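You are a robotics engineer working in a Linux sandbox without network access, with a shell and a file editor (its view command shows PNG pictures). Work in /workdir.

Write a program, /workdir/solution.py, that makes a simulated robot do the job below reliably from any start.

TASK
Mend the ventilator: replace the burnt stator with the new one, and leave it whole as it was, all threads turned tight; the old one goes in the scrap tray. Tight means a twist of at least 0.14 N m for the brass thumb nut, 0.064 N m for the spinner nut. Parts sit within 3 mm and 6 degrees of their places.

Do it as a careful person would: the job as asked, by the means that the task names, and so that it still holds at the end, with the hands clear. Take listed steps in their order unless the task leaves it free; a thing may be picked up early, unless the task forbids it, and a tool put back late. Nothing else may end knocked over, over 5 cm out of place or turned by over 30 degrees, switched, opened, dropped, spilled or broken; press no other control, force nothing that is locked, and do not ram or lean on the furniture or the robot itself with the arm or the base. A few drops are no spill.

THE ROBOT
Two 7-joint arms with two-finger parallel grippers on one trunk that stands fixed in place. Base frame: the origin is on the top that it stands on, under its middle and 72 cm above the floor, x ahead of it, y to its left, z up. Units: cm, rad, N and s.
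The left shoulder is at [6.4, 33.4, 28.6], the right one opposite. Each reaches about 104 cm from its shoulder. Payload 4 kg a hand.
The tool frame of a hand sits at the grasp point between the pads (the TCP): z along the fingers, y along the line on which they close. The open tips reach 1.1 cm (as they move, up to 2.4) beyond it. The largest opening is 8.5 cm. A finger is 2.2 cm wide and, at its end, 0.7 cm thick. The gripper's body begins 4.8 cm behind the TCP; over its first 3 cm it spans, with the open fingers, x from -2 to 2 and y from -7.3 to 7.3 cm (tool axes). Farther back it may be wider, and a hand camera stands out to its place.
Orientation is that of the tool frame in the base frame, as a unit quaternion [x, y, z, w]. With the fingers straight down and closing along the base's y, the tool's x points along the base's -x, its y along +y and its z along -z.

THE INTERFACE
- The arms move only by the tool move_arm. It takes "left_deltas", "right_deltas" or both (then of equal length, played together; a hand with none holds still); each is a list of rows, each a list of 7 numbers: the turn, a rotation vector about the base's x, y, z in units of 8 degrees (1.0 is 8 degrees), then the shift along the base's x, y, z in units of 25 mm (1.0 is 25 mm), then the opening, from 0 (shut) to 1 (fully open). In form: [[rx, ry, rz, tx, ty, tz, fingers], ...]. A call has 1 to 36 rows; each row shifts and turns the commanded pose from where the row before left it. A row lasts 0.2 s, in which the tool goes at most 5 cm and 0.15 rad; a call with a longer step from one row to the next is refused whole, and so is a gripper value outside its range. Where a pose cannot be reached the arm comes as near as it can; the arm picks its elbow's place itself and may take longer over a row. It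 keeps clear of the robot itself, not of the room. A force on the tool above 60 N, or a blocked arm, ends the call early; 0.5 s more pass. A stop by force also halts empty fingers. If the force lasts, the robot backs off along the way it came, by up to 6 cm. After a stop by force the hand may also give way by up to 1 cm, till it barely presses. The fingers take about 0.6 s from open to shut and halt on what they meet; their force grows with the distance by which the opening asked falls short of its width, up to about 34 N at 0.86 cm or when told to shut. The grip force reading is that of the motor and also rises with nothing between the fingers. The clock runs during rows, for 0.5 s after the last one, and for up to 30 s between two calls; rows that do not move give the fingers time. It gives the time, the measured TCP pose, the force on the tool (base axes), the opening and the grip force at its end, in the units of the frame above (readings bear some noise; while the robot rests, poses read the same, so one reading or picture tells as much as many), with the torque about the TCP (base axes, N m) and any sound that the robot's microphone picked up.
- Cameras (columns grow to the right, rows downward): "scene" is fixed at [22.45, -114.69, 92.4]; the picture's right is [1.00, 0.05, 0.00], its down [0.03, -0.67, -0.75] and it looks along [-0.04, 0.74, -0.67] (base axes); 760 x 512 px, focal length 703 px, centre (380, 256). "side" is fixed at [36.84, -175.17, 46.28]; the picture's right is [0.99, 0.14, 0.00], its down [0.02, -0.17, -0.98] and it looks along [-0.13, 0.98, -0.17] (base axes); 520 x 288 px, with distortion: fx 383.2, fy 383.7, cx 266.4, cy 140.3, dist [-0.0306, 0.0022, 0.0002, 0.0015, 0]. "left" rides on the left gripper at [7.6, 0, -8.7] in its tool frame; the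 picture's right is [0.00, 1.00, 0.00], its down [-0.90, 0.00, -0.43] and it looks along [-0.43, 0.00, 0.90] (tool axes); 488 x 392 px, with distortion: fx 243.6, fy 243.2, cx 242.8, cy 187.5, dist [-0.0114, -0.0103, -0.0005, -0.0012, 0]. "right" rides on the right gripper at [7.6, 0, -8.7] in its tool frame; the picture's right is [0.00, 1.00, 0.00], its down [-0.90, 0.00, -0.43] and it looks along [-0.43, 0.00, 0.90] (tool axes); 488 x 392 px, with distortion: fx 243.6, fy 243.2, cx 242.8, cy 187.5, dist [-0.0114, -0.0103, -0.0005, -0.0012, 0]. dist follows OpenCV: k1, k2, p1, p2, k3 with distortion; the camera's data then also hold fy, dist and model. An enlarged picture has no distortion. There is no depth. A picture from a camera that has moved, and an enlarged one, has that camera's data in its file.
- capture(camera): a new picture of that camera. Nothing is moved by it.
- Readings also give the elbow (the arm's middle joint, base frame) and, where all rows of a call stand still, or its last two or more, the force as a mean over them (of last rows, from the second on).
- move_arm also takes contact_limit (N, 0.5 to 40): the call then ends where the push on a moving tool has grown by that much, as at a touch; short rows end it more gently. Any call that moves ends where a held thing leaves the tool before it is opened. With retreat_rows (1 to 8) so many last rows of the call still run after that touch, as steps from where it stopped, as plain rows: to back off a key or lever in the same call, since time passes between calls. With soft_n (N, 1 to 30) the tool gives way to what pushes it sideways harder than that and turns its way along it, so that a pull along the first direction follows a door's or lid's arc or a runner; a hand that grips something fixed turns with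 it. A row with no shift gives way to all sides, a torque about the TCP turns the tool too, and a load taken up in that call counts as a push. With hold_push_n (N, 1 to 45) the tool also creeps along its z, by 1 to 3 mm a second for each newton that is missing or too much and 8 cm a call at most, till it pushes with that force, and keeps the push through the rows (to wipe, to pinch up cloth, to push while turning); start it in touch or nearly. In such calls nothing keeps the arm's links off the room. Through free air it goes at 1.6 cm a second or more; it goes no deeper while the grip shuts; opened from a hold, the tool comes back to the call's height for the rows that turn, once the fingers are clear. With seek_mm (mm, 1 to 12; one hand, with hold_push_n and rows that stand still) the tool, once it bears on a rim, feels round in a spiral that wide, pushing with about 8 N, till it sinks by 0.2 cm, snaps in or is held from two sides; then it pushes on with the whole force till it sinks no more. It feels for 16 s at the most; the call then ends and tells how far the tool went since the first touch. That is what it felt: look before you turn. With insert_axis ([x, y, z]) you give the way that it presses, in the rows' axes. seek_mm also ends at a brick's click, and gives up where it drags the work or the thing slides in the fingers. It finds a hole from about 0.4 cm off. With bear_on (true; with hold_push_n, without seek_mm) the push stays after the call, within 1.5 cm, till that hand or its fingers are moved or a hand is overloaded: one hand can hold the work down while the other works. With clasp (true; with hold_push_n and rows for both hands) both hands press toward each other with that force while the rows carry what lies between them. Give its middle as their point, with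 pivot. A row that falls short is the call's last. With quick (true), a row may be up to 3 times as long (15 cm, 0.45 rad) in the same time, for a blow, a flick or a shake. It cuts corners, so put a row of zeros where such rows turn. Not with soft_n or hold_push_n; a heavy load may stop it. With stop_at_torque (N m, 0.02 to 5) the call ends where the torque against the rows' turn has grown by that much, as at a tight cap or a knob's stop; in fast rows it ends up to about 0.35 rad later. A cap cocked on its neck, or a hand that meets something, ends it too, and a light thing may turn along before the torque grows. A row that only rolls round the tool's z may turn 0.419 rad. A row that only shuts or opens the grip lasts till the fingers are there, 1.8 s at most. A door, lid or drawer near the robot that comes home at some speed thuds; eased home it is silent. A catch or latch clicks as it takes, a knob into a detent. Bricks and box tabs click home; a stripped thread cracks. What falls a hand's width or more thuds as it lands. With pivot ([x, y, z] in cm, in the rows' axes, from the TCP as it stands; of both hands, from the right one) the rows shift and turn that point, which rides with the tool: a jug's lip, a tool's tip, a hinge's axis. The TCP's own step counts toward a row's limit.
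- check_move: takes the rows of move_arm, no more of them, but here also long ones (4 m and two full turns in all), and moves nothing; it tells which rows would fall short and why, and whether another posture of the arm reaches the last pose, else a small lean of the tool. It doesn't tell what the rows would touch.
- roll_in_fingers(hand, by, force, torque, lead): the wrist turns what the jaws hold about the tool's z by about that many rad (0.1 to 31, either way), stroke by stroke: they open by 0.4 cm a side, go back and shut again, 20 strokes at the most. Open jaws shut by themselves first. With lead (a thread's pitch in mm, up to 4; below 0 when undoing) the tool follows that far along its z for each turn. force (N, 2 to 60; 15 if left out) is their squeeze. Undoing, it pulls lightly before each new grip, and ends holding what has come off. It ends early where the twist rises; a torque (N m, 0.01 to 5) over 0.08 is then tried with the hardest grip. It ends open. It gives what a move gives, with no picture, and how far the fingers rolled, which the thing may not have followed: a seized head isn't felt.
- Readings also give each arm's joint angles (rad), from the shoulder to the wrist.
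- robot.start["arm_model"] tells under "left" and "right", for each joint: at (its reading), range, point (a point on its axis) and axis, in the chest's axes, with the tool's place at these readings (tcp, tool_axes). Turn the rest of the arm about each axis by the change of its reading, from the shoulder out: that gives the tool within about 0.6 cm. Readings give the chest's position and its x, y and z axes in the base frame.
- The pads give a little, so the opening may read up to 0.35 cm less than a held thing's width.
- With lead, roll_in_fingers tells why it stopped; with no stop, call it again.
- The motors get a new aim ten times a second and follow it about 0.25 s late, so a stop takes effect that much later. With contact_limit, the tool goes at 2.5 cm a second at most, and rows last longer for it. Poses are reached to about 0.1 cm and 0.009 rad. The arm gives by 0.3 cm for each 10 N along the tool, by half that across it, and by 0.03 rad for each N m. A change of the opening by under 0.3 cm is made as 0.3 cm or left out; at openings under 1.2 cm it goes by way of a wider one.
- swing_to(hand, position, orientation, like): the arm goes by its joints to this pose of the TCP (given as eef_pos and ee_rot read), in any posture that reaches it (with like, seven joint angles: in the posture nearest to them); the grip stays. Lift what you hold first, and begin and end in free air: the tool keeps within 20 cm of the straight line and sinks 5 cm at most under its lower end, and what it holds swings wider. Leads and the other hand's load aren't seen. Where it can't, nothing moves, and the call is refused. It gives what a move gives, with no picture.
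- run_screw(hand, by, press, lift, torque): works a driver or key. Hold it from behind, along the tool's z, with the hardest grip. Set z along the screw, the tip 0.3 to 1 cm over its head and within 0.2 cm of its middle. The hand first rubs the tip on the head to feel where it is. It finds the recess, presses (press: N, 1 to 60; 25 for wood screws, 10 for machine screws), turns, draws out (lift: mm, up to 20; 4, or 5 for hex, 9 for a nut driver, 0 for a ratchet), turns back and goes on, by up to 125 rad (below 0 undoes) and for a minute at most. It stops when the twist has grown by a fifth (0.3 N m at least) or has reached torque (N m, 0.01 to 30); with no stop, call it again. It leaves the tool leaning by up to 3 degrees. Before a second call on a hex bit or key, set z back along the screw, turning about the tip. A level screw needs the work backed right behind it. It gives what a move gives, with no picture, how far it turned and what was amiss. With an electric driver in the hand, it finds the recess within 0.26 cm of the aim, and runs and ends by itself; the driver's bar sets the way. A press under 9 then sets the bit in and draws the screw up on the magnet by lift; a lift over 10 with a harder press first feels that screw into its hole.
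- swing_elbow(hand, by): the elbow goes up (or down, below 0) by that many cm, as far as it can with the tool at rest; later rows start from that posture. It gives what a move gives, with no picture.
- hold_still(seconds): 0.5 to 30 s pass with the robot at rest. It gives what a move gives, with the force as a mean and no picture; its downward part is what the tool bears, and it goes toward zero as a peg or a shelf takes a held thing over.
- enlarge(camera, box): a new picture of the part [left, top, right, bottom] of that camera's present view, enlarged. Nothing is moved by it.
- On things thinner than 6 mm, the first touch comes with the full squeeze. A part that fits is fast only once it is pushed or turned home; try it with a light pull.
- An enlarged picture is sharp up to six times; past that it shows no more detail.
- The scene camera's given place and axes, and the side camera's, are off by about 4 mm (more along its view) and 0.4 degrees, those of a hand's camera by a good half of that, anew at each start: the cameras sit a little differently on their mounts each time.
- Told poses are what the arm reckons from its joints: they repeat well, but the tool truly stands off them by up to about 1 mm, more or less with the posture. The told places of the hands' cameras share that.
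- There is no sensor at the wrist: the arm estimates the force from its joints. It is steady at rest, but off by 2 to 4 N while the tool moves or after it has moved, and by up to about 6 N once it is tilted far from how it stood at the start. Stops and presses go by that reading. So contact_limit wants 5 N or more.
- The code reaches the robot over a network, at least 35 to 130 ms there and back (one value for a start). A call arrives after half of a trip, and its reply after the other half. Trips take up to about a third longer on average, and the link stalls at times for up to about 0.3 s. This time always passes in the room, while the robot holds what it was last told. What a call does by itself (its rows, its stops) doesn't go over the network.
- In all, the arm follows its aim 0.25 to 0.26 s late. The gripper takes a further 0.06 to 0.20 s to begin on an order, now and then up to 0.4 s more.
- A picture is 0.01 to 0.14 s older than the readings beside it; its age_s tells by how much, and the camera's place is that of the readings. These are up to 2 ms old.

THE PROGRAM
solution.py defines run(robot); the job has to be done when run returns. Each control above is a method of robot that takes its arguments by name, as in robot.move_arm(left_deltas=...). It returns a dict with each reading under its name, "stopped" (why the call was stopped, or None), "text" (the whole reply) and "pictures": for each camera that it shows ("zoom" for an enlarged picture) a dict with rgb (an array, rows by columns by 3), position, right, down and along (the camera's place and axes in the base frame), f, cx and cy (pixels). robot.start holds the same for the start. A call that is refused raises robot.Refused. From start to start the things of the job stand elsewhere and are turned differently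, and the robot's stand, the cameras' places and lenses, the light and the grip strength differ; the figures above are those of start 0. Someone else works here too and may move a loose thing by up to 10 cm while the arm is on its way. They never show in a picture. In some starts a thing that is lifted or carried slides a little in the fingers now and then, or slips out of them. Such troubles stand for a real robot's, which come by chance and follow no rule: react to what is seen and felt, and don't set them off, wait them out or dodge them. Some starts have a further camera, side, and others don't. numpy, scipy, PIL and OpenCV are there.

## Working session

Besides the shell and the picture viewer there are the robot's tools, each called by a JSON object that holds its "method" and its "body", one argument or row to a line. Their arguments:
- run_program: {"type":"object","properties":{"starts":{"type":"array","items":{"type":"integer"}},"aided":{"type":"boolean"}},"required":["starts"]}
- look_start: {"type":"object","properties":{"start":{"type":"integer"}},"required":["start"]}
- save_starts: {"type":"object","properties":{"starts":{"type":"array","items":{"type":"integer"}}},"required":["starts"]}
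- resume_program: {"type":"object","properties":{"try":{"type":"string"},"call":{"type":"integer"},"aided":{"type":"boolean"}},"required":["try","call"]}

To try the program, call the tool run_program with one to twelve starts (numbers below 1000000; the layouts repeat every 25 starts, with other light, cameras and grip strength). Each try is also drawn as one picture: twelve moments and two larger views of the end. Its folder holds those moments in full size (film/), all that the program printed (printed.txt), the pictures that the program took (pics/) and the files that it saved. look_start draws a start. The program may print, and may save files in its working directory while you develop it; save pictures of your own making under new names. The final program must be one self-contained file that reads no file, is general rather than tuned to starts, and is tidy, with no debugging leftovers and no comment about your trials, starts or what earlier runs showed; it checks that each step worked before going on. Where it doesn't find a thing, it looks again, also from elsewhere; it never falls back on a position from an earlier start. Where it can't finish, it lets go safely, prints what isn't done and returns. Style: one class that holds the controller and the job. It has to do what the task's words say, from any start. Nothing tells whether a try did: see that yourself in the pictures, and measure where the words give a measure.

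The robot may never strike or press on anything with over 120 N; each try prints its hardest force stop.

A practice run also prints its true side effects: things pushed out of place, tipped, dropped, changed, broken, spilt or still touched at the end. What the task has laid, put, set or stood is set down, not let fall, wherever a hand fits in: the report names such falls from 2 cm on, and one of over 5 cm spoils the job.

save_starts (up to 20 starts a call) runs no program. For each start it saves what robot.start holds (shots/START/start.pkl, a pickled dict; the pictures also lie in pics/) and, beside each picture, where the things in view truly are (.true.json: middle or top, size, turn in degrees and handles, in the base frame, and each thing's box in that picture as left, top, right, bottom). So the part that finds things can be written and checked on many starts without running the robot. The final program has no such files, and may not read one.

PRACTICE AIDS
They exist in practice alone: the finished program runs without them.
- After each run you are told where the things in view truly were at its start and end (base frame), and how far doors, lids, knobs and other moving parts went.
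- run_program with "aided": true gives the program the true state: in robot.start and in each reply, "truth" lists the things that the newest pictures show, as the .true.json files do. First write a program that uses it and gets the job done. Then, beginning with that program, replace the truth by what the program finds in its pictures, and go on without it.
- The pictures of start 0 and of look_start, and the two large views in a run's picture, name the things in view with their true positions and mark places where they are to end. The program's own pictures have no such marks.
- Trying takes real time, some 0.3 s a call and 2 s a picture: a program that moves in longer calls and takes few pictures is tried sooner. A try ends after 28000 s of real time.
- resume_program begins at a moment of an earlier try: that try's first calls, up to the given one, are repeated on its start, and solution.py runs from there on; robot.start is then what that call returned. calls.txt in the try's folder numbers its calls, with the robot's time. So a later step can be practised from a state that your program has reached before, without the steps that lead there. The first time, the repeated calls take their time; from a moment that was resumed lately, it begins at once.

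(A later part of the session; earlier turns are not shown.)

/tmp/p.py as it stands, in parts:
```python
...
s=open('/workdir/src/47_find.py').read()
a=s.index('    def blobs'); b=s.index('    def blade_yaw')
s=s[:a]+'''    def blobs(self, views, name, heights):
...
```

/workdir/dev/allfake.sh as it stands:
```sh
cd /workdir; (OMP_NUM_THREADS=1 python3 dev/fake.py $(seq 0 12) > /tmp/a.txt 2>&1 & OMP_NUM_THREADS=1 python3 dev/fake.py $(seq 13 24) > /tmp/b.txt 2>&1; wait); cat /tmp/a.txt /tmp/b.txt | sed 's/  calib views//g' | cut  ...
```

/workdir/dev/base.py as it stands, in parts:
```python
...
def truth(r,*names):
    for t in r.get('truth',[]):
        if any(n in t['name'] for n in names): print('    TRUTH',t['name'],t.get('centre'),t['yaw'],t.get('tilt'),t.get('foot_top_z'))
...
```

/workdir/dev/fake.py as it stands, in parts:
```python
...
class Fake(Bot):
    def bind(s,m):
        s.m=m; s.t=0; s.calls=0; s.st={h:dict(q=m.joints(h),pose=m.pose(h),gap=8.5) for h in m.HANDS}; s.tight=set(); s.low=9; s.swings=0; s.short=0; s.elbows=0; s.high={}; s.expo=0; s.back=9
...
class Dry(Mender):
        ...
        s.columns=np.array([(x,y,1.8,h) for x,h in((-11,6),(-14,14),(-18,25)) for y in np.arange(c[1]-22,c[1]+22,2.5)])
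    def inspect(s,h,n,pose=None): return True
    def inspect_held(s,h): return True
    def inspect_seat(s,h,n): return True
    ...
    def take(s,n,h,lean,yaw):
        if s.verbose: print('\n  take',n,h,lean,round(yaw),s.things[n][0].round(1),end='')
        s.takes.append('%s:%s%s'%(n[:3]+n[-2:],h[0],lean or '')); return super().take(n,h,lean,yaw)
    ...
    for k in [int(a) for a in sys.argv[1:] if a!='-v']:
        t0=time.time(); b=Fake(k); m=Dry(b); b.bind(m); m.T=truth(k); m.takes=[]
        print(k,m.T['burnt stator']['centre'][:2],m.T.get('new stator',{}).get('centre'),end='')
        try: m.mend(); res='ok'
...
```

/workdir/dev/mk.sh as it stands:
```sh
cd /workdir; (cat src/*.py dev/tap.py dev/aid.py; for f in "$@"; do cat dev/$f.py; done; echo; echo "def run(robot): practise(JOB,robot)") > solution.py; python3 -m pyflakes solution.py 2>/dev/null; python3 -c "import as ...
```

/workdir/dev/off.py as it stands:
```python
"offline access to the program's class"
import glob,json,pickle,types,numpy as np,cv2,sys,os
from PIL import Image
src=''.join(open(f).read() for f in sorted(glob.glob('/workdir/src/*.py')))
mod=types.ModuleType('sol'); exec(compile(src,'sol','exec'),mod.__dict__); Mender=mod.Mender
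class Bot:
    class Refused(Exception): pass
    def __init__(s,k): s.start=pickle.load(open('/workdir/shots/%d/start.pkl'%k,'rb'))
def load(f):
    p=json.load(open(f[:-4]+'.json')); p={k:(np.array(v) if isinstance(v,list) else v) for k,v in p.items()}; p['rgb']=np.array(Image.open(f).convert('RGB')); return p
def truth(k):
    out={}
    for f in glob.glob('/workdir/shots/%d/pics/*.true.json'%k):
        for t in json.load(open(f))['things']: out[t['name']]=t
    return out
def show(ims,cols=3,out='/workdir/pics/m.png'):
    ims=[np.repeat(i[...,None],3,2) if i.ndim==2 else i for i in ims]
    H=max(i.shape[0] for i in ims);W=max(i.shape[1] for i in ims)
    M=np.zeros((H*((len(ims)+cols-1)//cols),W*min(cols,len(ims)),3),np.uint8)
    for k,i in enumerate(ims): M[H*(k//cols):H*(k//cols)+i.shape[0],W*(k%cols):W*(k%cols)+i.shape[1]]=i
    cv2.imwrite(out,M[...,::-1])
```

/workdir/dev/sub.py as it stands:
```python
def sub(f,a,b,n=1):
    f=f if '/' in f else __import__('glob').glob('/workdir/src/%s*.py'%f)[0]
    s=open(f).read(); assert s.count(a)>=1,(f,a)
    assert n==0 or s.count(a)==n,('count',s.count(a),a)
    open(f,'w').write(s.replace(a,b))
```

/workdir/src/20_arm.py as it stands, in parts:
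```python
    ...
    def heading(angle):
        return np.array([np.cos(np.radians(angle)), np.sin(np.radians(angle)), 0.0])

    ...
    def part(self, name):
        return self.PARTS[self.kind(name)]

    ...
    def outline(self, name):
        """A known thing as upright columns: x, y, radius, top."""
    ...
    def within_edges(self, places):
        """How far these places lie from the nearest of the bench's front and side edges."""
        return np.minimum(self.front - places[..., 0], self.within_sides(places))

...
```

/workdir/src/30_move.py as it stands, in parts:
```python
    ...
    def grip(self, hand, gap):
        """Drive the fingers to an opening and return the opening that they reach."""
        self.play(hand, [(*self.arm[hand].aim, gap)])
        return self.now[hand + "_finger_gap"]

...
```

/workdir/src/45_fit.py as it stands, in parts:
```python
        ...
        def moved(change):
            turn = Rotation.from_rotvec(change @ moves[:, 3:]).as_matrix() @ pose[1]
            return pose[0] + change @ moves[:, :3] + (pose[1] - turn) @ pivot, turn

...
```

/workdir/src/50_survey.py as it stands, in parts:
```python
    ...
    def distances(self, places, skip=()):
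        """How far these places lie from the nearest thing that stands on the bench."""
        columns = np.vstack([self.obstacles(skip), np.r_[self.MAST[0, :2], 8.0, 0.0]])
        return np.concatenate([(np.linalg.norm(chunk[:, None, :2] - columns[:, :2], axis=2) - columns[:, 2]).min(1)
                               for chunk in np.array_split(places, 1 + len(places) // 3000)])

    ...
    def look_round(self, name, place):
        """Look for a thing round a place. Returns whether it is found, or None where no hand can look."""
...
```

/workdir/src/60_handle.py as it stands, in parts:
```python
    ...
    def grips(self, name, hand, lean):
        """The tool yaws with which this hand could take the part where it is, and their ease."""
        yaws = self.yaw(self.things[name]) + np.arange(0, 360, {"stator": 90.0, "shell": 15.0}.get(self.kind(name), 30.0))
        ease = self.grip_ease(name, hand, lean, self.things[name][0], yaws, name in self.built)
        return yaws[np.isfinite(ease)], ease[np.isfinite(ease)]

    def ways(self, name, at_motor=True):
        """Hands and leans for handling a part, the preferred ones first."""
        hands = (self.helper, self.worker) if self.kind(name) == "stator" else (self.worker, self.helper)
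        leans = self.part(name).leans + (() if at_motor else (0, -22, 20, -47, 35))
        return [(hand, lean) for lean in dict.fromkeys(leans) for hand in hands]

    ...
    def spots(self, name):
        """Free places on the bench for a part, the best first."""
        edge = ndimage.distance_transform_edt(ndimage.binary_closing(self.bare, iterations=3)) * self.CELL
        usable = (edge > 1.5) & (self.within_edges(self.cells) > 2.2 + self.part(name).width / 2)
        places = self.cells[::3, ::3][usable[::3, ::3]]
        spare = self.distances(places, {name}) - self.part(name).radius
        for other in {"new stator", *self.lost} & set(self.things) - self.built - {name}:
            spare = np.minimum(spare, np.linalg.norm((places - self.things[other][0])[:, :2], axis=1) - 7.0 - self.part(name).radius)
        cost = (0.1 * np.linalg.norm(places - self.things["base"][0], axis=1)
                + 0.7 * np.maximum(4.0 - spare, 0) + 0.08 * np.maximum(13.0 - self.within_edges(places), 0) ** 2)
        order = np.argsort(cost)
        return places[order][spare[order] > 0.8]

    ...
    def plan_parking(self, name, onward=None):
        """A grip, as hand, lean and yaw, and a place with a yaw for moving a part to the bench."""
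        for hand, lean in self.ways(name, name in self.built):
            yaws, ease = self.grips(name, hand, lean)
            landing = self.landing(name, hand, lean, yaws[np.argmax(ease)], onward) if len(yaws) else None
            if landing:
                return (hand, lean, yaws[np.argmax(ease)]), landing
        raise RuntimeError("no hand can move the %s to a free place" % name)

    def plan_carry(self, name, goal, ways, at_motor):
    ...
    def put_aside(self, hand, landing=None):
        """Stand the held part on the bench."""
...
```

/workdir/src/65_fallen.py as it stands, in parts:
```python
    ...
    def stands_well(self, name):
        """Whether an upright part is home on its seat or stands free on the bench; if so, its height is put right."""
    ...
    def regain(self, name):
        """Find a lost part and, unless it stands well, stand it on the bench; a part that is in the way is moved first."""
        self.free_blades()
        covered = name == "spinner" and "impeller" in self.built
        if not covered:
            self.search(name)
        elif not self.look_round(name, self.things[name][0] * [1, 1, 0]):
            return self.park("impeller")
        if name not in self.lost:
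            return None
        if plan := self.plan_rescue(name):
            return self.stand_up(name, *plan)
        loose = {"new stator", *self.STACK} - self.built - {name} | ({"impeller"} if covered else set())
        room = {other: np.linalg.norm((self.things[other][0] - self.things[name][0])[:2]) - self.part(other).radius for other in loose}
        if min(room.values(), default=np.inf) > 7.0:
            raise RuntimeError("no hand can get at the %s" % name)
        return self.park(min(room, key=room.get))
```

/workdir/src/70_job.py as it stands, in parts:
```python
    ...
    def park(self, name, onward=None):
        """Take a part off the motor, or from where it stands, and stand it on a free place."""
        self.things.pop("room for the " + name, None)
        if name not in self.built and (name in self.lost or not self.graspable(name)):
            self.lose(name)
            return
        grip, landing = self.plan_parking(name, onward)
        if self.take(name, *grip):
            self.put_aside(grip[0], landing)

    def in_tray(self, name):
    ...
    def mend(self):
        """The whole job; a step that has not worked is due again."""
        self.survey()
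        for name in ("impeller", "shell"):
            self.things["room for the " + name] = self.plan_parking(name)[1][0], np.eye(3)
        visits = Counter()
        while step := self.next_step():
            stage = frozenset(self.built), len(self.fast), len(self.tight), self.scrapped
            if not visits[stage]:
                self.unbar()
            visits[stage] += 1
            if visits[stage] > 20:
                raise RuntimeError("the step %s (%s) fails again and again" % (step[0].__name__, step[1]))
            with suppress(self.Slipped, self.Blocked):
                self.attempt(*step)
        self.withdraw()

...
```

```bash
cd /workdir/dev; awk '$1>53 || ($1>37 && $1%2==0)' /tmp/bash_jobs.1000/79ab88049153/stdout | cut -c1-200; sh allfake.sh | sed 's/left 3; right 3; -> //; s/right 3; left 3; -> //'
```

```text
38 027_start69 67 shell true [19.2, 25.0, 7.0] 0 blob [-0.2  0.2 -1.4] True  upright a0.15 z0.00 free t1 z7.0 a0.64 n4 upright a0.64 z5.19 (array([-0.02,  0.11,  0.  ]), 0, 'built') 173s
40 027_start69 112 shell true [28.9, -10.0, 1.8] 0 blob [-0.6 -0.2 -1. ] True  upright a0.71 z0.00 free t0 z1.8 a0.71 n4 upright a0.71 z-0.01 (array([ 0.13,  0.06, -0.  ]), 0, 'stands') 34s
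42 027_start69 155 collar true [19.1, 25.0, 9.5] 0 blob [-0.   0.1 -0.3] True  upright a0.11 z0.00 free t0 z9.5 a0.63 n4 upright a0.62 z8.77 (array([0.06, 0.1 , 0.  ]), 0, 'built') 9s
44 027_start71 60 first nut true [18.3, -17.1, 8.3] 180 blob [-0.1  0.  -0.3] True  upright a0.13 z0.00 free t179 z8.3 a0.46 n4 (array([-0.07,  0.08, -0.05]), 179, 'lost') 12s
46 027_start71 84 first nut true [17.1, -38.5, 1.1] 90 blob [ 0.   0.2 -0.3] True  upright a0.20 z0.00 free t91 z1.0 a0.51 n4 (array([-0.  ,  0.07, -0.09]), 91, 'lost') 9s
48 027_start71 108 first nut true [17.1, -38.5, 1.1] 90 blob [-0.1  0.3 -0.3] True  upright a0.24 z0.00 free t90 z0.9 a0.47 n3 (array([ 0.02,  0.08, -0.17]), 90, 'lost') 7s
50 027_start71 132 first nut true [24.4, -42.9, 0.9] 0 blob [-0.1 -0.  -0.1] True  upright a0.65 z0.00 free t1 z0.8 a0.71 n4 upright a0.71 z-0.07 (array([ 0.05, -0.04, -0.  ]), 0, 'stands') 8s
52 027_start71 158 second nut true [16.4, -37.4, 1.0] 57 blob [-0.1 -0.  -0.2] True  upright a0.20 z0.00 free t58 z1.0 a0.47 n4 (array([ 0.05, -0.  , -0.03]), 58, 'lost') 9s
54 027_start71 183 shell true [19.2, -15.0, 7.0] 0 blob [-0.1  0.2 -1.4] True  upright a0.15 z0.00 free t0 z6.9 a0.65 n4 upright a0.65 z5.14 (array([-0.07,  0.01, -0.  ]), 0, 'built') 158s
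55 027_start71 206 new stator true [27.8, -29.9, 2.2] 0 blob [-0.2 -0.1  1. ] True  upright a0.63 z0.00 free t0 z2.1 a0.63 n4 upright a0.64 z-0.07 (array([ 0.06,  0.1 , -0.05]), 0, 'stands') 7s
56 027_start71 248 new stator true [99, 99, 99] None blob [-125.  -170.3  -97. ] False  upright a0.13 z0.00 free t0 z2.1 a0.13 n4 False 28s
57 027_start71 260 new stator true [99, 99, 99] None blob [-124.7  -60.6  -93.4] False  False 0s
64 033_start72 45 collar true [25.7, -10.0, 0.7] 0 blob [-0.1 -0.1  0.1] True  upright a0.49 z0.00 free t1 z0.6 a0.53 n4 upright a0.51 z-0.06 (array([-0.08, -0.08,  0.  ]), 0, 'stands') 8s
65 033_start72 76 new stator true [12.3, -53.1, 2.2] 180 blob [-0.4 -0.2  1. ] True  upright a0.65 z0.00 free t0 z2.1 a0.65 n4 upright a0.65 z-0.02 (array([ 0.03, -0.1 , -0.05]), 0, 'stands') 7s
66 033_start72 90 new stator true [14.5, -40.2, 2.2] 180 blob [-0.1 -0.1  1. ] True  upright a0.38 z0.00 free t0 z2.0 a0.50 n4 upright a0.51 z-0.17 (array([-0.02, -0.04, -0.05]), 0, 'stands') 26s
67 033_start73 68 shell true [-6.6, -8.1, 1.8] 0 blob [ 0.   0.4 -1. ] True  upright a0.61 z0.00 free t0 z1.8 a0.61 n4 upright a0.61 z-0.02 (array([-0.01,  0.02,  0.  ]), 0, 'stands') 38s
68 033_start74 52 second nut true [21.7, 39.4, 1.1] 90 blob [ 0.1  0.2 -0.3] True  upright a0.22 z0.00 free t90 z1.0 a0.45 n3 (array([ 0.06,  0.06, -0.08]), 90, 'lost') 6s
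69 033_start74 64 second nut true [24.2, 38.2, 0.9] 0 blob [-0.1  0.  -0.1] True  upright a0.51 z0.00 free t1 z0.9 a0.63 n3 upright a0.62 z-0.05 (array([ 0.03, -0.02,  0.  ]), 0, 'stands') 8s
70 033_start74 116 impeller true [29.0, 5.1, 1.7] 0 blob [-0.3 -1.1 -0.9] True  upright a0.64 z0.00 free t0 z1.7 a0.64 n4 upright a0.64 z-0.03 (array([-0.08, -0.73,  0.  ]), 0, 'stands') 1s
71 033_start76 60 burnt stator true [14.2, -10.1, 4.3] 0 blob [0.1 0.1 0.1] True  upright a0.26 z0.00 free t1 z4.2 a0.52 n4 upright a0.53 z2.04 (array([-0.01,  0.07, -0.  ]), 0, 'built') 30s
72 033_start78 79 first nut true [6.8, 25.1, 0.9] 0 blob [-0.3  0.2 -0.1] True  upright a0.63 z0.00 free t11 z0.8 a0.65 n4 upright a0.64 z-0.09 (array([-0.04,  0.  ,  0.  ]), 0, 'stands') 10s
73 033_start83 64 new stator true [18.1, -30.3, 2.2] 0 blob [-0.3 -0.1  1. ] True  upright a0.75 z0.00 free t0 z2.1 a0.75 n4 upright a0.75 z-0.01 (array([-0.01,  0.09, -0.05]), 0, 'stands') 7s
74 033_start84 40 impeller true [19.6, -44.0, 1.7] 0 blob [ 0.  -0.7 -0.9] True  upright a0.66 z0.00 free t0 z1.7 a0.66 n4 upright a0.66 z0.01 (array([-0.24, -0.53,  0.  ]), 0, 'stands') 1s
75 034_start76 35 spinner true [14.1, -10.0, 15.2] 0 blob [0.  0.1 0. ] True  upright a0.10 z0.00 free t1 z15.4 a0.46 n4 upright a0.44 z14.22 (array([-0.  ,  0.04, -0.01]), 0, 'built') 13s
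76
76
0 [19.2, -25.0] [6.7, -45.2, 2.2] right 7; left 11; -> ok t 1109 calls 637 swings 8 short 0 elbows 33 back -2 expo 236 {} cpu 28 takes 16 imper:l-18 8impl-18(24,-43)e9 8shel0(1,-19)e32 buror:r-60 newor:r-60 imper:l-18
1 [14.2, -10.0] [5.0, -21.4, 2.2] right 7; left 11; -> ok t 1101 calls 638 swings 8 short 0 elbows 28 back -8 expo 243 {} cpu 26 takes 17 8impl0(21,-28)e7 8secl0(24,54)e4 8shel0(16,5)e12 buror:r-60 newor:r-47
2 [19.2, -15.0] [17.6, -30.2, 2.2] right 7; left 11; -> ok t 1116 calls 637 swings 8 short 0 elbows 33 back -1 expo 253 {} cpu 23 takes 16 8impl0(28,48)e4 8shel0(0,-16)e33 buror:r-60 newor:r-60
3 [19.2, 25.0] [1.8, 12.5, 2.2] left 7; right 11; -> FAIL RuntimeError('no hand can move the new stator to a free place') t 639 calls 350 swings 6 short 0 elbows 25 back -2 expo 202 {'spinn': 22} cpu 20 takes 10 8impr0(21,6)e12 8stroke(-45,6,84) 8sher0(21,-10)
4 [14.2, -10.0] [-2.8, -12.8, 2.2] right 7; left 11; -> ok t 1123 calls 644 swings 8 short 0 elbows 30 back -2 expo 266 {} cpu 29 takes 17 8impl0(21,-28)e7 8firl0(24,54)e4 8shel0(21,5)e7 buror:r-60 newor:l-60
5 [19.2, -25.0] [18.1, -44.1, 2.2] right 7; left 11; -> ok t 1178 calls 660 swings 8 short 0 elbows 43 back -1 expo 330 {} cpu 29 takes 16 imper:l-18 8impl-18(22,24)e11 8shel0(1,-19)e32 buror:r-60 newor:r-60 imper:l-18
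6 [19.2, 25.0] [17.4, 8.5, 2.2] left 7; right 11; -> ok t 1134 calls 637 swings 7 short 0 elbows 35 back -1 expo 283 {} cpu 25 takes 20 8impr0(1,18)e32 8colr0(25,14)e8 8firr0(27,3)e6 8stroke(-45,6,84) 8sher0(15,-7)e18 buror:l-60 newor:l-60 8stroke(-45,6,84)
7 [14.2, -10.0] [2.8, -21.0, 2.2] right 7; left 11; -> ok t 1089 calls 633 swings 6 short 0 elbows 25 back -3 expo 255 {} cpu 28 takes 17 8impl0(21,-28)e7 8firl0(24,54)e4 8shel0(21,5)e7 buror:r-60 newor:l-47
8 [14.2, -10.0] [18.9, -30.2, 2.2] right 7; left 11; -> ok t 1188 calls 683 swings 12 short 0 elbows 36 back -3 expo 314 {'new s': 17} cpu 30 takes 17 8spil0(21,6)e7 8impr0(15,-59)e13 8shel0(0,-14)e28 buror:r-60 newor:r-60
9 [9.2, -15.0] [-6.2, -40.8, 2.2] right 7; left 11; -> ok t 1104 calls 646 swings 7 short 0 elbows 27 back -2 expo 346 {'impel': 17} cpu 38 takes 17 8spil0(18,-28)e5 imper:l-18 8impl-18(18,-43)e5 8shel0(15,-1)e8 buror:r-60 newor:r-60 imper:l-18
10 [19.2, -15.0] [10.3, -43.9, 2.2] right 7; left 11; -> ok t 1097 calls 629 swings 6 short 0 elbows 28 back -2 expo 288 {} cpu 24 takes 16 8impl0(28,48)e4 8shel0(0,-16)e33 buror:r-60 newor:r-60
11 [19.2, -15.0] [19.1, -34.1, 2.2] right 7; left 11; -> ok t 1135 calls 645 swings 6 short 0 elbows 36 back -2 expo 312 {'new s': 17} cpu 23 takes 16 8impl0(28,48)e4 8shel0(0,-16)e33 buror:r-60 newor:r-60
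12 [19.2, -25.0] [21.3, -54.1, 2.2] right 7; left 11; -> ok t 1140 calls 646 swings 7 short 0 elbows 36 back -2 expo 312 {} cpu 27 takes 16 imper:l-18 8impl-18(22,24)e11 8shel0(4,-19)e29 buror:r-60 newor:r-60 imper:l-18
13 [19.2, -15.0] [16.9, -41.5, 2.2] right 7; left 11; -> ok t 1066 calls 624 swings 6 short 0 elbows 23 back -2 expo 247 {} cpu 23 takes 16 8impl0(28,48)e4 8shel0(0,-16)e33 buror:r-60 newor:r-60
14 [19.2, -25.0] [12.4, -45.9, 2.2] right 7; left 11; -> ok t 1132 calls 640 swings 7 short 0 elbows 33 back -1 expo 309 {} cpu 27 takes 16 imper:l-18 8impl-18(22,24)e11 8shel0(4,-19)e29 buror:r-60 newor:r-60 imper:l-18
15 [19.2, -15.0] [18.3, -35.2, 2.2] right 7; left 11; -> ok t 1137 calls 645 swings 7 short 0 elbows 35 back -1 expo 320 {'new s': 17} cpu 25 takes 16 8impl0(28,48)e4 8shel0(0,-16)e33 buror:r-60 newor:r-60
16 [14.2, -10.0] [22.6, -39.3, 2.2] right 7; left 11; -> ok t 1177 calls 678 swings 10 short 0 elbows 35 back -3 expo 305 {} cpu 27 takes 16 8impr0(15,-59)e13 8shel0(0,-14)e28 buror:r-60 newor:r-60
17 [19.2, -25.0] [23.2, -63.0, 2.2] right 7; left 11; -> ok t 1152 calls 653 swings 7 short 0 elbows 41 back -1 expo 292 {} cpu 28 takes 16 imper:l-18 8impl-18(21,-44)e12 8shel0(1,-19)e32 buror:r-60 newor:r-60 imper:l-18
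18 [19.2, -25.0] [25.1, -40.3, 2.2] right 7; left 11; -> ok t 1133 calls 650 swings 7 short 0 elbows 37 back -1 expo 270 {} cpu 30 takes 16 imper:l-18 8impl-18(22,24)e11 8shel0(0,-19)e33 buror:r-60 newor:r-60 imper:l-18
19 [19.2, 25.0] [0.5, 16.2, 2.2] left 7; right 11; -> ok t 1225 calls 666 swings 8 short 0 elbows 48 back -1 expo 278 {} cpu 26 takes 20 8impr0(21,6)e12 8firr0(28,-2)e5 8stroke(-45,6,84) 8sher0(21,-10)e12 buror:l-60 newor:r newor:l-47 8stroke(-45,6,84)
20 [19.2, -25.0] [22.1, -51.2, 2.2] right 7; left 11; -> ok t 1169 calls 662 swings 8 short 0 elbows 41 back -1 expo 320 {} cpu 28 takes 16 imper:l-18 8impl-18(22,24)e11 8shel0(1,-19)e32 buror:r-60 newor:r-60 imper:l-18
21 [19.2, -15.0] [26.6, -29.2, 2.2] right 7; left 11; -> ok t 1123 calls 644 swings 8 short 0 elbows 34 back -1 expo 254 {} cpu 23 takes 16 8impl0(28,48)e4 8shel0(0,-16)e33 buror:r-60 newor:r-60
22 [19.2, -25.0] [19.5, -46.5, 2.2] right 7; left 11; -> ok t 1169 calls 659 swings 8 short 0 elbows 40 back -1 expo 342 {'new s': 17} cpu 29 takes 16 imper:l-18 8impl-18(22,24)e11 8shel0(1,-19)e32 buror:r-60 newor:r-60 imper:l-18
23 [14.2, -10.0] [21.7, -28.2, 2.2] right 7; left 11; -> ok t 1152 calls 673 swings 11 short 0 elbows 32 back -3 expo 265 {} cpu 29 takes 17 8spil0(21,6)e7 8impr0(15,-59)e13 8shel0(0,-14)e28 buror:r-60 newor:r-60
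24 [19.2, 25.0] [4.3, 10.7, 2.2] left 7; right 11; -> ok t 1198 calls 670 swings 5 short 0 elbows 41 back -6 expo 428 {'shell': 22, 'new s': 20} cpu 33 takes 20 8impr0(22,3)e11 8stroke(-45,6,84) 8sher0(-1,23)e35 buror:l-60 newor:r 8newr0(25,-13)e8 newor:r-60 8
```

```bash
cd /workdir/dev; grep -h -B1 -A3 "inspect .* False" ../runs/033_*/printed.txt ../runs/027_start6[49]/printed.txt ../runs/023_*/printed.txt | grep "inspect.*False" | cut -c1-150 | head -40; python3 - <<'E'
from sub import sub
sub('60','0.08 * np.maximum(13.0 - self.within_edges(places), 0) ** 2)','0.35 * np.maximum(11.0 - self.within_edges(places), 0))')
sub('60','''        """A grip, as hand, lean and yaw, and a place with a yaw for moving a part to the bench."""
        for hand, lean in self.ways(name, name in self.built):
            yaws, ease = self.grips(name, hand, lean)
            landing = self.landing(name, hand, lean, yaws[np.argmax(ease)], onward) if len(yaws) else None
            if landing:
                return (hand, lean, yaws[np.argmax(ease)]), landing
        raise RuntimeError("no hand can move the %s to a free place" % name)
''','''        """A grip, as hand, lean and yaw, and a place with a yaw for moving a part to the bench; None if there is none."""
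        plans = []
        for hand, lean in self.ways(name, name in self.built):
            yaws, ease = self.grips(name, hand, lean)
            if len(yaws) and (landing := self.landing(name, hand, lean, yaws[np.argmax(ease)], onward)):
                plans.append(((hand, lean, yaws[np.argmax(ease)]), landing))
                if self.within_edges(landing[0]) > 6.0:
                    break
        return max(plans, key=lambda plan: self.within_edges(plan[1][0]), default=None)
''')
sub('60','''{"new stator", *self.lost} & set(self.things)''','''{"new stator", "room for the new stator", *self.lost} & set(self.things)''')
sub('70','''        grip, landing = self.plan_parking(name, onward)
        if self.take(name, *grip):
            self.put_aside(grip[0], landing)
''','''        plan = self.plan_parking(name, onward)
        name, (grip, landing) = (name, plan) if plan else self.make_room(name, onward)
        if self.take(name, *grip):
            self.put_aside(grip[0], landing)

    def loose(self):
        """The parts that wait on the bench."""
        return {"new stator", *self.STACK} & set(self.things) - self.built

    def make_room(self, name, onward):
        """Another part whose place is needed for this one, and the plan for moving it away."""
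        for other in sorted(self.loose() - {name}, key=lambda other: (self.part(other).radius, other)):
            pose = self.things.pop(other)
            plan = self.plan_parking(name, onward)
            self.things[other] = pose
            if plan:
                self.things["room for the " + name] = plan[1][0], np.eye(3)
                if plan := self.plan_parking(other):
                    return other, plan
                del self.things["room for the " + name]
        raise RuntimeError("no hand can move the %s to a free place" % name)
''')
sub('70','''            self.things["room for the " + name] = self.plan_parking(name)[1][0], np.eye(3)
''','''            if plan := self.plan_parking(name):
                self.things["room for the " + name] = plan[1][0], np.eye(3)
''')
sub('65','''loose = {"new stator", *self.STACK} - self.built - {name} |''','''loose = self.loose() - {name} |''')
sub('/workdir/dev/fake.py','''    def inspect(s,h,n,pose=None): return True
''','''    rng=None
    def inspect(s,h,n,pose=None):
        if s.rng and sys._getframe(1).f_code.co_name=='reach_for' and n not in s.built and n not in s.moved and s.rng.random()<0.45:
            s.moved.add(n); p,t=s.things[n]
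            for _ in range(50):
                q=p+s.heading(s.rng.uniform(0,360))*s.rng.uniform(4,10)
                cols=np.vstack([(0,0,5.2,0)]+[(*a.points[0,:2],4.8,0) for a in s.arm.values()]+[s.columns]+[s.outline(o) for o in s.things if o!=n and 'room' not in o])
                if s.within_edges(q)>3 and (np.linalg.norm(cols[:,:2]-q[:2],axis=1)-cols[:,2]).min()>s.part(n).radius*0.9+0.4:
                    s.things[n]=q,t; s.takes.append('8MOVED%s(%d,%d)'%(n[:3],q[0],q[1])); break
        return True
    def search(s,n):
        if n in s.lost:
            s.takes.append('8LOST'+n[:3])
            if s.stands_well(n): s.lost.remove(n)
        else: super().search(n)
    def make_room(s,n,o):
        r=super().make_room(n,o); s.takes.append('8ROOM'+r[0][:3]); return r
''')
sub('/workdir/dev/fake.py','''t0=time.time(); b=Fake(k); m=Dry(b); b.bind(m); m.T=truth(k); m.takes=[]
        print(k,''','''t0=time.time(); b=Fake(k%25); m=Dry(b); b.bind(m); m.T=truth(k%25); m.takes=[]; m.moved=set(); m.rng=k>=25 and np.random.default_rng(k)
        print(k,''')
E
cat > allfake.sh <<'E'
cd /workdir; A=${1:-0}; (OMP_NUM_THREADS=1 python3 dev/fake.py $(seq $A $((A+12))) > /tmp/a.txt 2>&1 & OMP_NUM_THREADS=1 python3 dev/fake.py $(seq $((A+13)) $((A+24))) > /tmp/b.txt 2>&1; wait); cat /tmp/a.txt /tmp/b.txt | sed 's/  calib views [a-z]* [0-9]*;//g; s/swings.*expo/expo/; s/ 8\([a-zA-Z]\)/ \1/g; s/, 2.2\]/]/' | cut -c1-330
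E
sh allfake.sh
```

```text
[1264 1955s]    inspect impeller False 0.15 [25.51, 3.71, 0.0] err [3.03, 0.63, 0.0] -0.1 tilt 0  rec 157
[575 949s]    inspect second nut False 0.16 [7.44, -10.18, 0.0] err [7.14, 1.42, 0.0]  tilt 0  rec 66
[360 671s]    inspect second nut False 0.75 [-6.05, -29.55, 0.0] err [0.05, 0.05, 0.0]  tilt 0  rec 41
[540 913s]    inspect second nut False 0.71 [-6.06, -29.55, 0.0] err [0.04, 0.05, 0.0]  tilt 0  rec 65
[578 957s]    inspect second nut False 0.71 [-6.08, -29.56, 0.0] err [0.02, 0.04, 0.0]  tilt 0  rec 71
[615 1000s]    inspect second nut False 0.71 [-6.04, -29.54, 0.0] err [0.06, 0.06, 0.0]  tilt 0  rec 77
[672 1066s]    inspect second nut False 0.13 [-6.06, -29.59, 0.0] err [-7.56, -4.39, 0.0]  tilt 0  rec 85
0 [19.2, -25.0] [6.7, -45.2] -> ok t 1101 calls 635 expo 226 {} cpu 27 takes 16 imper:l-18 impl-18(25,-44)e8 shel0(4,-19)e29 buror:r-60 newor:r-60 imper:l-18
1 [14.2, -10.0] [5.0, -21.4] -> ok t 1156 calls 683 expo 286 {} cpu 25 takes 16 impr0(16,-59)e12 shel0(19,-31)e9 buror:r-60 newor:r-47
2 [19.2, -15.0] [17.6, -30.2] -> ok t 1137 calls 652 expo 245 {} cpu 23 takes 16 impr0(21,-56)e12 shel0(0,-16)e33 buror:r-60 newor:r-60
3 [19.2, 25.0] [1.8, 12.5] -> FAIL RuntimeError('the step install (new stator) fails again and again') t 737 calls 433 expo 201 {'spinn': 22} cpu 145 takes 40 impr0(24,5)e9 stroke(-45,6,84) sher0(25,-13)e8 buror:l-60 ROOMimp LOSTimp ROOMimp LOSTimp ROOMimp LOSTimp ROOMimp LOSTimp ROOMimp LOSTimp ROOMimp LOSTimp ROOMimp LOSTimp R
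4 [14.2, -10.0] [-2.8, -12.8] -> ok t 1183 calls 684 expo 267 {} cpu 24 takes 17 spil0(21,6)e7 impr0(16,-59)e12 shel0(19,-29)e9 buror:r-60 newor:l-60
5 [19.2, -25.0] [18.1, -44.1] -> ok t 1162 calls 656 expo 320 {} cpu 27 takes 16 imper:l-18 impl-18(22,24)e11 shel0(1,-19)e32 buror:r-60 newor:r-60 imper:l-18
6 [19.2, 25.0] [17.4, 8.5] -> ok t 1132 calls 626 expo 276 {} cpu 23 takes 20 spir0(28,2)e5 impr0(1,18)e32 colr0(27,14)e6 stroke(-45,6,84) sher0(18,-8)e15 buror:l-60 newor:l-60 stroke(-45,6,84)
7 [14.2, -10.0] [2.8, -21.0] -> ok t 1150 calls 674 expo 253 {} cpu 24 takes 16 impr0(16,-59)e12 shel0(21,-31)e7 buror:r-60 newor:l-47
8 [14.2, -10.0] [18.9, -30.2] -> ok t 1167 calls 677 expo 257 {} cpu 27 takes 17 spil0(21,6)e7 impr0(16,-59)e12 shel0(0,-16)e28 buror:r-60 newor:r-60
9 [9.2, -15.0] [-6.2, -40.8] -> ok t 1187 calls 685 expo 377 {'impel': 17} cpu 32 takes 17 spil0(18,0)e5 imper:r-18 impr-18(-10,21)e32 shel0(19,-31)e4 buror:r-60 newor:r-60 imper:r-18
10 [19.2, -15.0] [10.3, -43.9] -> ok t 1136 calls 656 expo 287 {} cpu 24 takes 16 impr0(21,-62)e12 shel0(0,-16)e33 buror:r-60 newor:r-60
11 [19.2, -15.0] [19.1, -34.1] -> ok t 1149 calls 658 expo 301 {'new s': 17} cpu 24 takes 16 impr0(22,-55)e11 shel0(0,-16)e33 buror:r-60 newor:r-60
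12 [19.2, -25.0] [21.3, -54.1] -> ok t 1141 calls 648 expo 311 {} cpu 27 takes 16 imper:l-18 impl-18(22,24)e11 shel0(4,-19)e29 buror:r-60 newor:r-60 imper:l-18
13 [19.2, -15.0] [16.9, -41.5] -> ok t 1137 calls 670 expo 282 {'impel': 18} cpu 25 takes 16 impr0(-7,20)e33 shel0(0,-16)e33 buror:r-60 newor:r-60
14 [19.2, -25.0] [12.4, -45.9] -> ok t 1150 calls 648 expo 317 {} cpu 29 takes 16 imper:l-18 impl-18(22,24)e11 shel0(1,-19)e32 buror:r-60 newor:r-60 imper:l-18
15 [19.2, -15.0] [18.3, -35.2] -> ok t 1158 calls 660 expo 312 {'new s': 17} cpu 25 takes 16 impr0(21,-56)e12 shel0(0,-16)e33 buror:r-60 newor:r-60
16 [14.2, -10.0] [22.6, -39.3] -> ok t 1181 calls 678 expo 296 {} cpu 27 takes 16 impr0(16,-59)e12 shel0(0,-16)e28 buror:r-60 newor:r-60
17 [19.2, -25.0] [23.2, -63.0] -> ok t 1133 calls 646 expo 284 {} cpu 26 takes 16 imper:l-18 impl-18(21,-44)e12 shel0(1,-19)e32 buror:r-60 newor:r-60 imper:l-18
18 [19.2, -25.0] [25.1, -40.3] -> ok t 1134 calls 650 expo 270 {} cpu 26 takes 16 imper:l-18 impl-18(22,24)e11 shel0(0,-19)e33 buror:r-60 newor:r-60 imper:l-18
19 [19.2, 25.0] [0.5, 16.2] -> ok t 1219 calls 664 expo 287 {} cpu 22 takes 19 impr0(22,6)e11 stroke(-45,6,84) sher0(25,-11)e8 buror:l-60 newor:r newor:l-47 stroke(-45,6,84)
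20 [19.2, -25.0] [22.1, -51.2] -> ok t 1154 calls 651 expo 308 {} cpu 28 takes 16 imper:l-18 impl-18(22,24)e11 shel0(4,-19)e29 buror:r-60 newor:r-60 imper:l-18
21 [19.2, -15.0] [26.6, -29.2] -> ok t 1143 calls 659 expo 244 {} cpu 23 takes 16 impr0(22,-55)e11 shel0(0,-16)e33 buror:r-60 newor:r-60
22 [19.2, -25.0] [19.5, -46.5] -> ok t 1155 calls 655 expo 330 {'new s': 17} cpu 27 takes 16 imper:l-18 impl-18(22,24)e11 shel0(1,-19)e32 buror:r-60 newor:r-60 imper:l-18
23 [14.2, -10.0] [21.7, -28.2] -> ok t 1152 calls 673 expo 265 {} cpu 26 takes 17 spil0(21,6)e7 impr0(16,-59)e12 shel0(0,-14)e28 buror:r-60 newor:r-60
24 [19.2, 25.0] [4.3, 10.7] -> ok t 1203 calls 675 expo 394 {'new s': 20} cpu 33 takes 20 impr0(24,3)e9 stroke(-45,6,84) sher0(-1,23)e35 buror:l-60 newor:r newr0(27,-14)e6 newor:r-60 stroke(-45,6,84)
```

```bash
cd /workdir/dev; grep -n "room for" ../src/*.py | cut -c1-170; python3 - <<'E'
from sub import sub
sub('10','self.things, self.seats, self.blades_at_first = {}, {}, 0.0','self.things, self.seats, self.reserved, self.blades_at_first = {}, {}, {}, 0.0')
sub('60','''        spare = self.distances(places, {name}) - self.part(name).radius
        for other in {"new stator", "room for the new stator", *self.lost} & set(self.things) - self.built - {name}:
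            spare = np.minimum(spare, np.linalg.norm((places - self.things[other][0])[:, :2], axis=1) - 7.0 - self.part(name).radius)
''','''        # Reserved places stay free, and so does the room that a leaning hand needs round a part.
        kept = [(other, self.things[other][0]) for other in {"new stator", *self.lost} & set(self.things) - self.built]
        spare = self.distances(places, {name})
        for other, place in kept + list(self.reserved.items()):
            if other != name:
                radius = max(self.part(other).radius, 7.0 * (other in ("new stator", *self.lost)))
                spare = np.minimum(spare, np.linalg.norm((places - place)[:, :2], axis=1) - radius)
        spare -= self.part(name).radius
''')
sub('70','''        self.things.pop("room for the " + name, None)
''','''        self.reserved.pop(name, None)
''')
sub('70','''                self.things["room for the " + name] = plan[1][0], np.eye(3)
''','''                self.reserved[name] = plan[1][0]
''',2)
sub('70','''del self.things["room for the " + name]''','del self.reserved[name]')
E
cd ..; python3 dev/fake.py 3 | cut -c1-500;  sh dev/allfake.sh 25
```

```text
../src/60_handle.py:59:        for other in {"new stator", "room for the new stator", *self.lost} & set(self.things) - self.built - {name}:
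../src/70_job.py:173:        self.things.pop("room for the " + name, None)
../src/70_job.py:193:                self.things["room for the " + name] = plan[1][0], np.eye(3)
../src/70_job.py:196:                del self.things["room for the " + name]
../src/70_job.py:279:                self.things["room for the " + name] = plan[1][0], np.eye(3)
3 [19.2, 25.0] [1.8, 12.5, 2.2]  calib views left 7;  calib views right 11; -> ok t 1228 calls 688 swings 8 short 0 elbows 41 back -6 expo 346 {'spinn': 22} cpu 32 takes 21 8impr0(24,5)e9 8stroke(-45,6,84) 8sher0(25,-13)e8 buror:l-60 8ROOMcol newor:r newor:l-60 8stroke(-45,6,84)
25 [19.2, -25.0] [6.7, -45.2] -> ok t 1207 calls 698 expo 283 {'impel': 17} cpu 31 takes 26 imper:l-18 impl-18(25,-44)e8 shel0(1,-19)e32 buror:r-60 newor:r-60 MOVEDnew(7,-49) newor:r-60 MOVEDshe(-3,-12) MOVEDsec(1,-16) MOVEDcol(17,-5) imper:l-18 MOVEDimp(22,-51) imper:r-18
26 [14.2, -10.0] [5.0, -21.4] -> ok t 1270 calls 755 expo 402 {'spinn': 24, 'shell': 22} cpu 36 takes 27 impr0(16,-59)e12 shel0(19,-31)e9 buror:r-60 newor:r-47 MOVEDshe(22,-37) shel-22(-1,-22)e30 MOVEDfir(3,-6) LOSTfir LOSTfir MOVEDspi(1,-16)
27 [19.2, -15.0] [17.6, -30.2] -> ok t 1200 calls 695 expo 266 {} cpu 28 takes 23 impr0(21,-56)e12 shel0(0,-16)e33 buror:r-60 newor:r-60 MOVEDshe(-4,-13) MOVEDcol(11,4) MOVEDimp(22,-63)
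28 [19.2, 25.0] [1.8, 12.5] -> ok t 1413 calls 824 expo 375 {'spinn': 22} cpu 48 takes 35 impr0(24,5)e9 stroke(-45,6,84) sher0(25,-13)e8 buror:l-60 ROOMcol newor:r newor:l-60 MOVEDshe(16,-14) shel0(25,-13)e8 MOVEDsec(29,42) stroke(-45,6,84) MOVEDfir(6,15) MOVEDcol(3,25) MOVEDspi(-3,16)
29 [14.2, -10.0] [-2.8, -12.8] -> ok t 1305 calls 747 expo 299 {} cpu 31 takes 28 spil0(21,6)e7 impr0(16,-59)e12 shel0(19,-29)e9 buror:r-60 newor:l-60 MOVEDnew(2,-13) newor:l newor:l-47 MOVEDshe(23,-22) MOVEDsec(-1,-22) MOVEDcol(6,-22) MOVEDimp(24,-64)
30 [19.2, -25.0] [18.1, -44.1] -> ok t 1190 calls 668 expo 334 {'new s': 17} cpu 30 takes 20 imper:l-18 impl-18(22,24)e11 shel0(1,-19)e32 buror:r-60 newor:r-60 MOVEDnew(13,-42) newor:r-60 MOVEDcol(17,-11) imper:l-18
31 [19.2, 25.0] [17.4, 8.5] -> ok t 1205 calls 676 expo 277 {} cpu 24 takes 27 impr0(1,18)e32 colr0(27,14)e6 stroke(-45,6,84) sher0(21,-10)e12 buror:l-60 newor:l-60 MOVEDshe(17,-16) shel0(21,-10)e12 stroke(-45,6,84) MOVEDfir(27,2) MOVEDspi(17,3)
32 [14.2, -10.0] [2.8, -21.0] -> ok t 1355 calls 792 expo 437 {} cpu 39 takes 28 impr0(16,-59)e12 shel0(21,-31)e7 buror:r-60 newor:l-47 MOVEDnew(-2,-23) LOSTnew LOSTnew newor:l newor:r-47 MOVEDshe(17,-40) shel-22(19,-31)e9 MOVEDspi(2,-14)
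33 [14.2, -10.0] [18.9, -30.2] -> ok t 1260 calls 730 expo 250 {} cpu 31 takes 27 spil0(21,6)e7 impr0(16,-59)e12 shel0(0,-14)e28 buror:r-60 newor:r-60 MOVEDnew(18,-22) newor:r-60 MOVEDshe(0,-10) MOVEDsec(3,-17) MOVEDimp(9,-60) MOVEDspi(16,9)
34 [9.2, -15.0] [-6.2, -40.8] -> ok t 1217 calls 694 expo 352 {'impel': 17} cpu 36 takes 19 spil0(18,0)e5 imper:r-18 impr-18(-10,21)e32 shel0(19,-31)e4 buror:r-60 newor:r-60 MOVEDnew(-2,-44) newor:r-60 imper:r-18
35 [19.2, -15.0] [10.3, -43.9] -> ok t 1206 calls 693 expo 331 {} cpu 26 takes 26 impr0(21,-62)e12 shel0(0,-16)e33 buror:r-60 newor:r-60 MOVEDnew(1,-41) newor:r-47 MOVEDsec(13,2) MOVEDfir(29,0) MOVEDimp(18,-66) MOVEDspi(24,-32)
36 [19.2, -15.0] [19.1, -34.1] -> ok t 1210 calls 689 expo 297 {} cpu 26 takes 25 impr0(22,-55)e11 shel0(0,-16)e33 buror:r-60 newor:r-60 MOVEDnew(22,-37) newor:r-60 MOVEDshe(-3,-10) MOVEDcol(15,2) MOVEDspi(21,-2)
37 [19.2, -25.0] [21.3, -54.1] -> ok t 1238 calls 705 expo 309 {} cpu 29 takes 27 imper:l-18 impl-18(22,24)e11 shel0(4,-19)e29 buror:r-60 newor:r-60 MOVEDsec(7,-9) MOVEDfir(22,-15) MOVEDcol(28,-5) imper:l-18 MOVEDimp(20,32) imper:r-18 MOVEDspi(9,-3)
Traceback (most recent call last):
  File "/workdir/dev/fake.py", line 140, in <module>
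    try: m.mend(); res='ok'
         ~~~~~~^^
  File "sol", line 1846, in mend
  File "sol", line 1825, in attempt
  File "sol", line 1546, in regain
  File "sol", line 1130, in look_round
  File "sol", line 1130, in <genexpr>
  File "sol", line 1435, in examine
  File "sol", line 673, in zoom
AttributeError: 'types.SimpleNamespace' object has no attribute 'rgb'
38 [19.2, -15.0] [16.9, -41.5] -> FAIL AttributeError("'types.SimpleNamespace' object has no attribute 'rgb'") t 1172 calls 697 expo 262 {'impel': 18} cpu 29 takes 28 impr0(-7,20)e33 shel0(0,-16)e33 buror:r-60 newor:r-60 MOVEDshe(-1,-23) MOVEDfir(11,-16) LOSTfir LOSTfir MOVEDcol(16,-2) MOVEDimp(-13,24) imper:r-18 MOVEDspi(18,-28
39 [19.2, -25.0] [12.4, -45.9] -> ok t 1175 calls 662 expo 303 {'impel': 20} cpu 30 takes 22 imper:l-18 impl-18(22,24)e11 shel0(1,-19)e32 buror:r-60 newor:r-60 MOVEDsec(6,-7) MOVEDcol(19,-14) imper:l-18 MOVEDimp(23,31) imper:l-18
40 [19.2, -15.0] [18.3, -35.2] -> ok t 1169 calls 673 expo 317 {'new s': 17} cpu 27 takes 22 impr0(21,-56)e12 shel0(0,-16)e33 buror:r-60 newor:r-60 MOVEDfir(4,-18) MOVEDimp(14,-61) MOVEDspi(30,5)
41 [14.2, -10.0] [22.6, -39.3] -> ok t 1209 calls 695 expo 295 {} cpu 29 takes 22 impr0(16,-59)e12 shel0(0,-14)e28 buror:r-60 newor:r-60 MOVEDsec(1,-14) MOVEDcol(21,-1) MOVEDimp(8,-64)
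42 [19.2, -25.0] [23.2, -63.0] -> ok t 1201 calls 694 expo 302 {'shell': 22} cpu 30 takes 27 imper:l-18 impl-18(21,-44)e12 shel0(1,-19)e32 buror:r-60 newor:r-60 MOVEDshe(-4,-26) MOVEDsec(10,-7) MOVEDfir(28,-14) imper:l-18 MOVEDimp(16,-43) imper:l-18 MOVEDspi(8,-17)
43 [19.2, -25.0] [25.1, -40.3] -> ok t 1156 calls 676 expo 276 {} cpu 31 takes 24 imper:l-18 impl-18(22,24)e11 shel0(0,-19)e33 buror:r-60 newor:r-60 MOVEDshe(0,-24) shel-22(0,-20)e33 MOVEDsec(0,-11) MOVEDcol(28,-8) imper:l-18
44 [19.2, 25.0] [0.5, 16.2] -> ok t 1207 calls 669 expo 284 {} cpu 25 takes 25 impr0(22,6)e11 stroke(-45,6,84) sher0(25,-11)e8 buror:l-60 newor:r MOVEDnew(0,22) newor:l-47 MOVEDsec(16,44) stroke(-45,6,84) MOVEDimp(21,2)
45 [19.2, -25.0] [22.1, -51.2] -> ok t 1154 calls 651 expo 308 {} cpu 28 takes 16 imper:l-18 impl-18(22,24)e11 shel0(4,-19)e29 buror:r-60 newor:r-60 imper:l-18
46 [19.2, -15.0] [26.6, -29.2] -> ok t 1166 calls 678 expo 250 {} cpu 25 takes 22 impr0(22,-55)e11 shel0(0,-16)e33 buror:r-60 newor:r-60 MOVEDshe(1,-20) MOVEDcol(13,2) MOVEDspi(17,1)
47 [19.2, -25.0] [19.5, -46.5] -> ok t 1198 calls 676 expo 317 {'new s': 17} cpu 29 takes 22 imper:l-18 impl-18(22,24)e11 shel0(1,-19)e32 buror:r-60 newor:r-60 MOVEDfir(25,-14) MOVEDcol(26,-14) imper:l-18 MOVEDimp(14,21) imper:r-18
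48 [14.2, -10.0] [21.7, -28.2] -> ok t 1156 calls 677 expo 265 {} cpu 29 takes 19 spil0(21,6)e7 impr0(16,-59)e12 shel0(0,-14)e28 buror:r-60 newor:r-60 MOVEDnew(15,-32) newor:r-60
49 [19.2, 25.0] [4.3, 10.7] -> ok t 1268 calls 714 expo 324 {'spinn': 22} cpu 33 takes 29 impr0(24,3)e9 stroke(-45,6,84) sher0(-1,23)e35 buror:l-60 newor:r MOVEDnew(10,7) newor:l-47 MOVEDshe(2,16) MOVEDsec(16,40) stroke(-45,6,84) MOVEDcol(10,14) MOVEDspi(-3,20)
```

```bash
cd /workdir/dev; python3 - <<'E'
from sub import sub
sub('/workdir/dev/fake.py','''    def search(s,n):
        if n in s.lost:
            s.takes.append('8LOST'+n[:3])
            if s.stands_well(n): s.lost.remove(n)
        else: super().search(n)
''','''    def look_round(s,n,p):
        if n not in s.lost: return super().look_round(n,p)
        s.takes.append('8LOST'+n[:3])
        if s.stands_well(n): s.lost.remove(n)
        return True
''')
E
sh mk.sh; cd ..; python3 dev/lint.py
(for a in 50 75 100 125; do sh dev/allfake.sh $a; done > /tmp/stress.txt 2>&1 &)
```

```text
undefined set()
unused set()
longest 135 lines 1869
```

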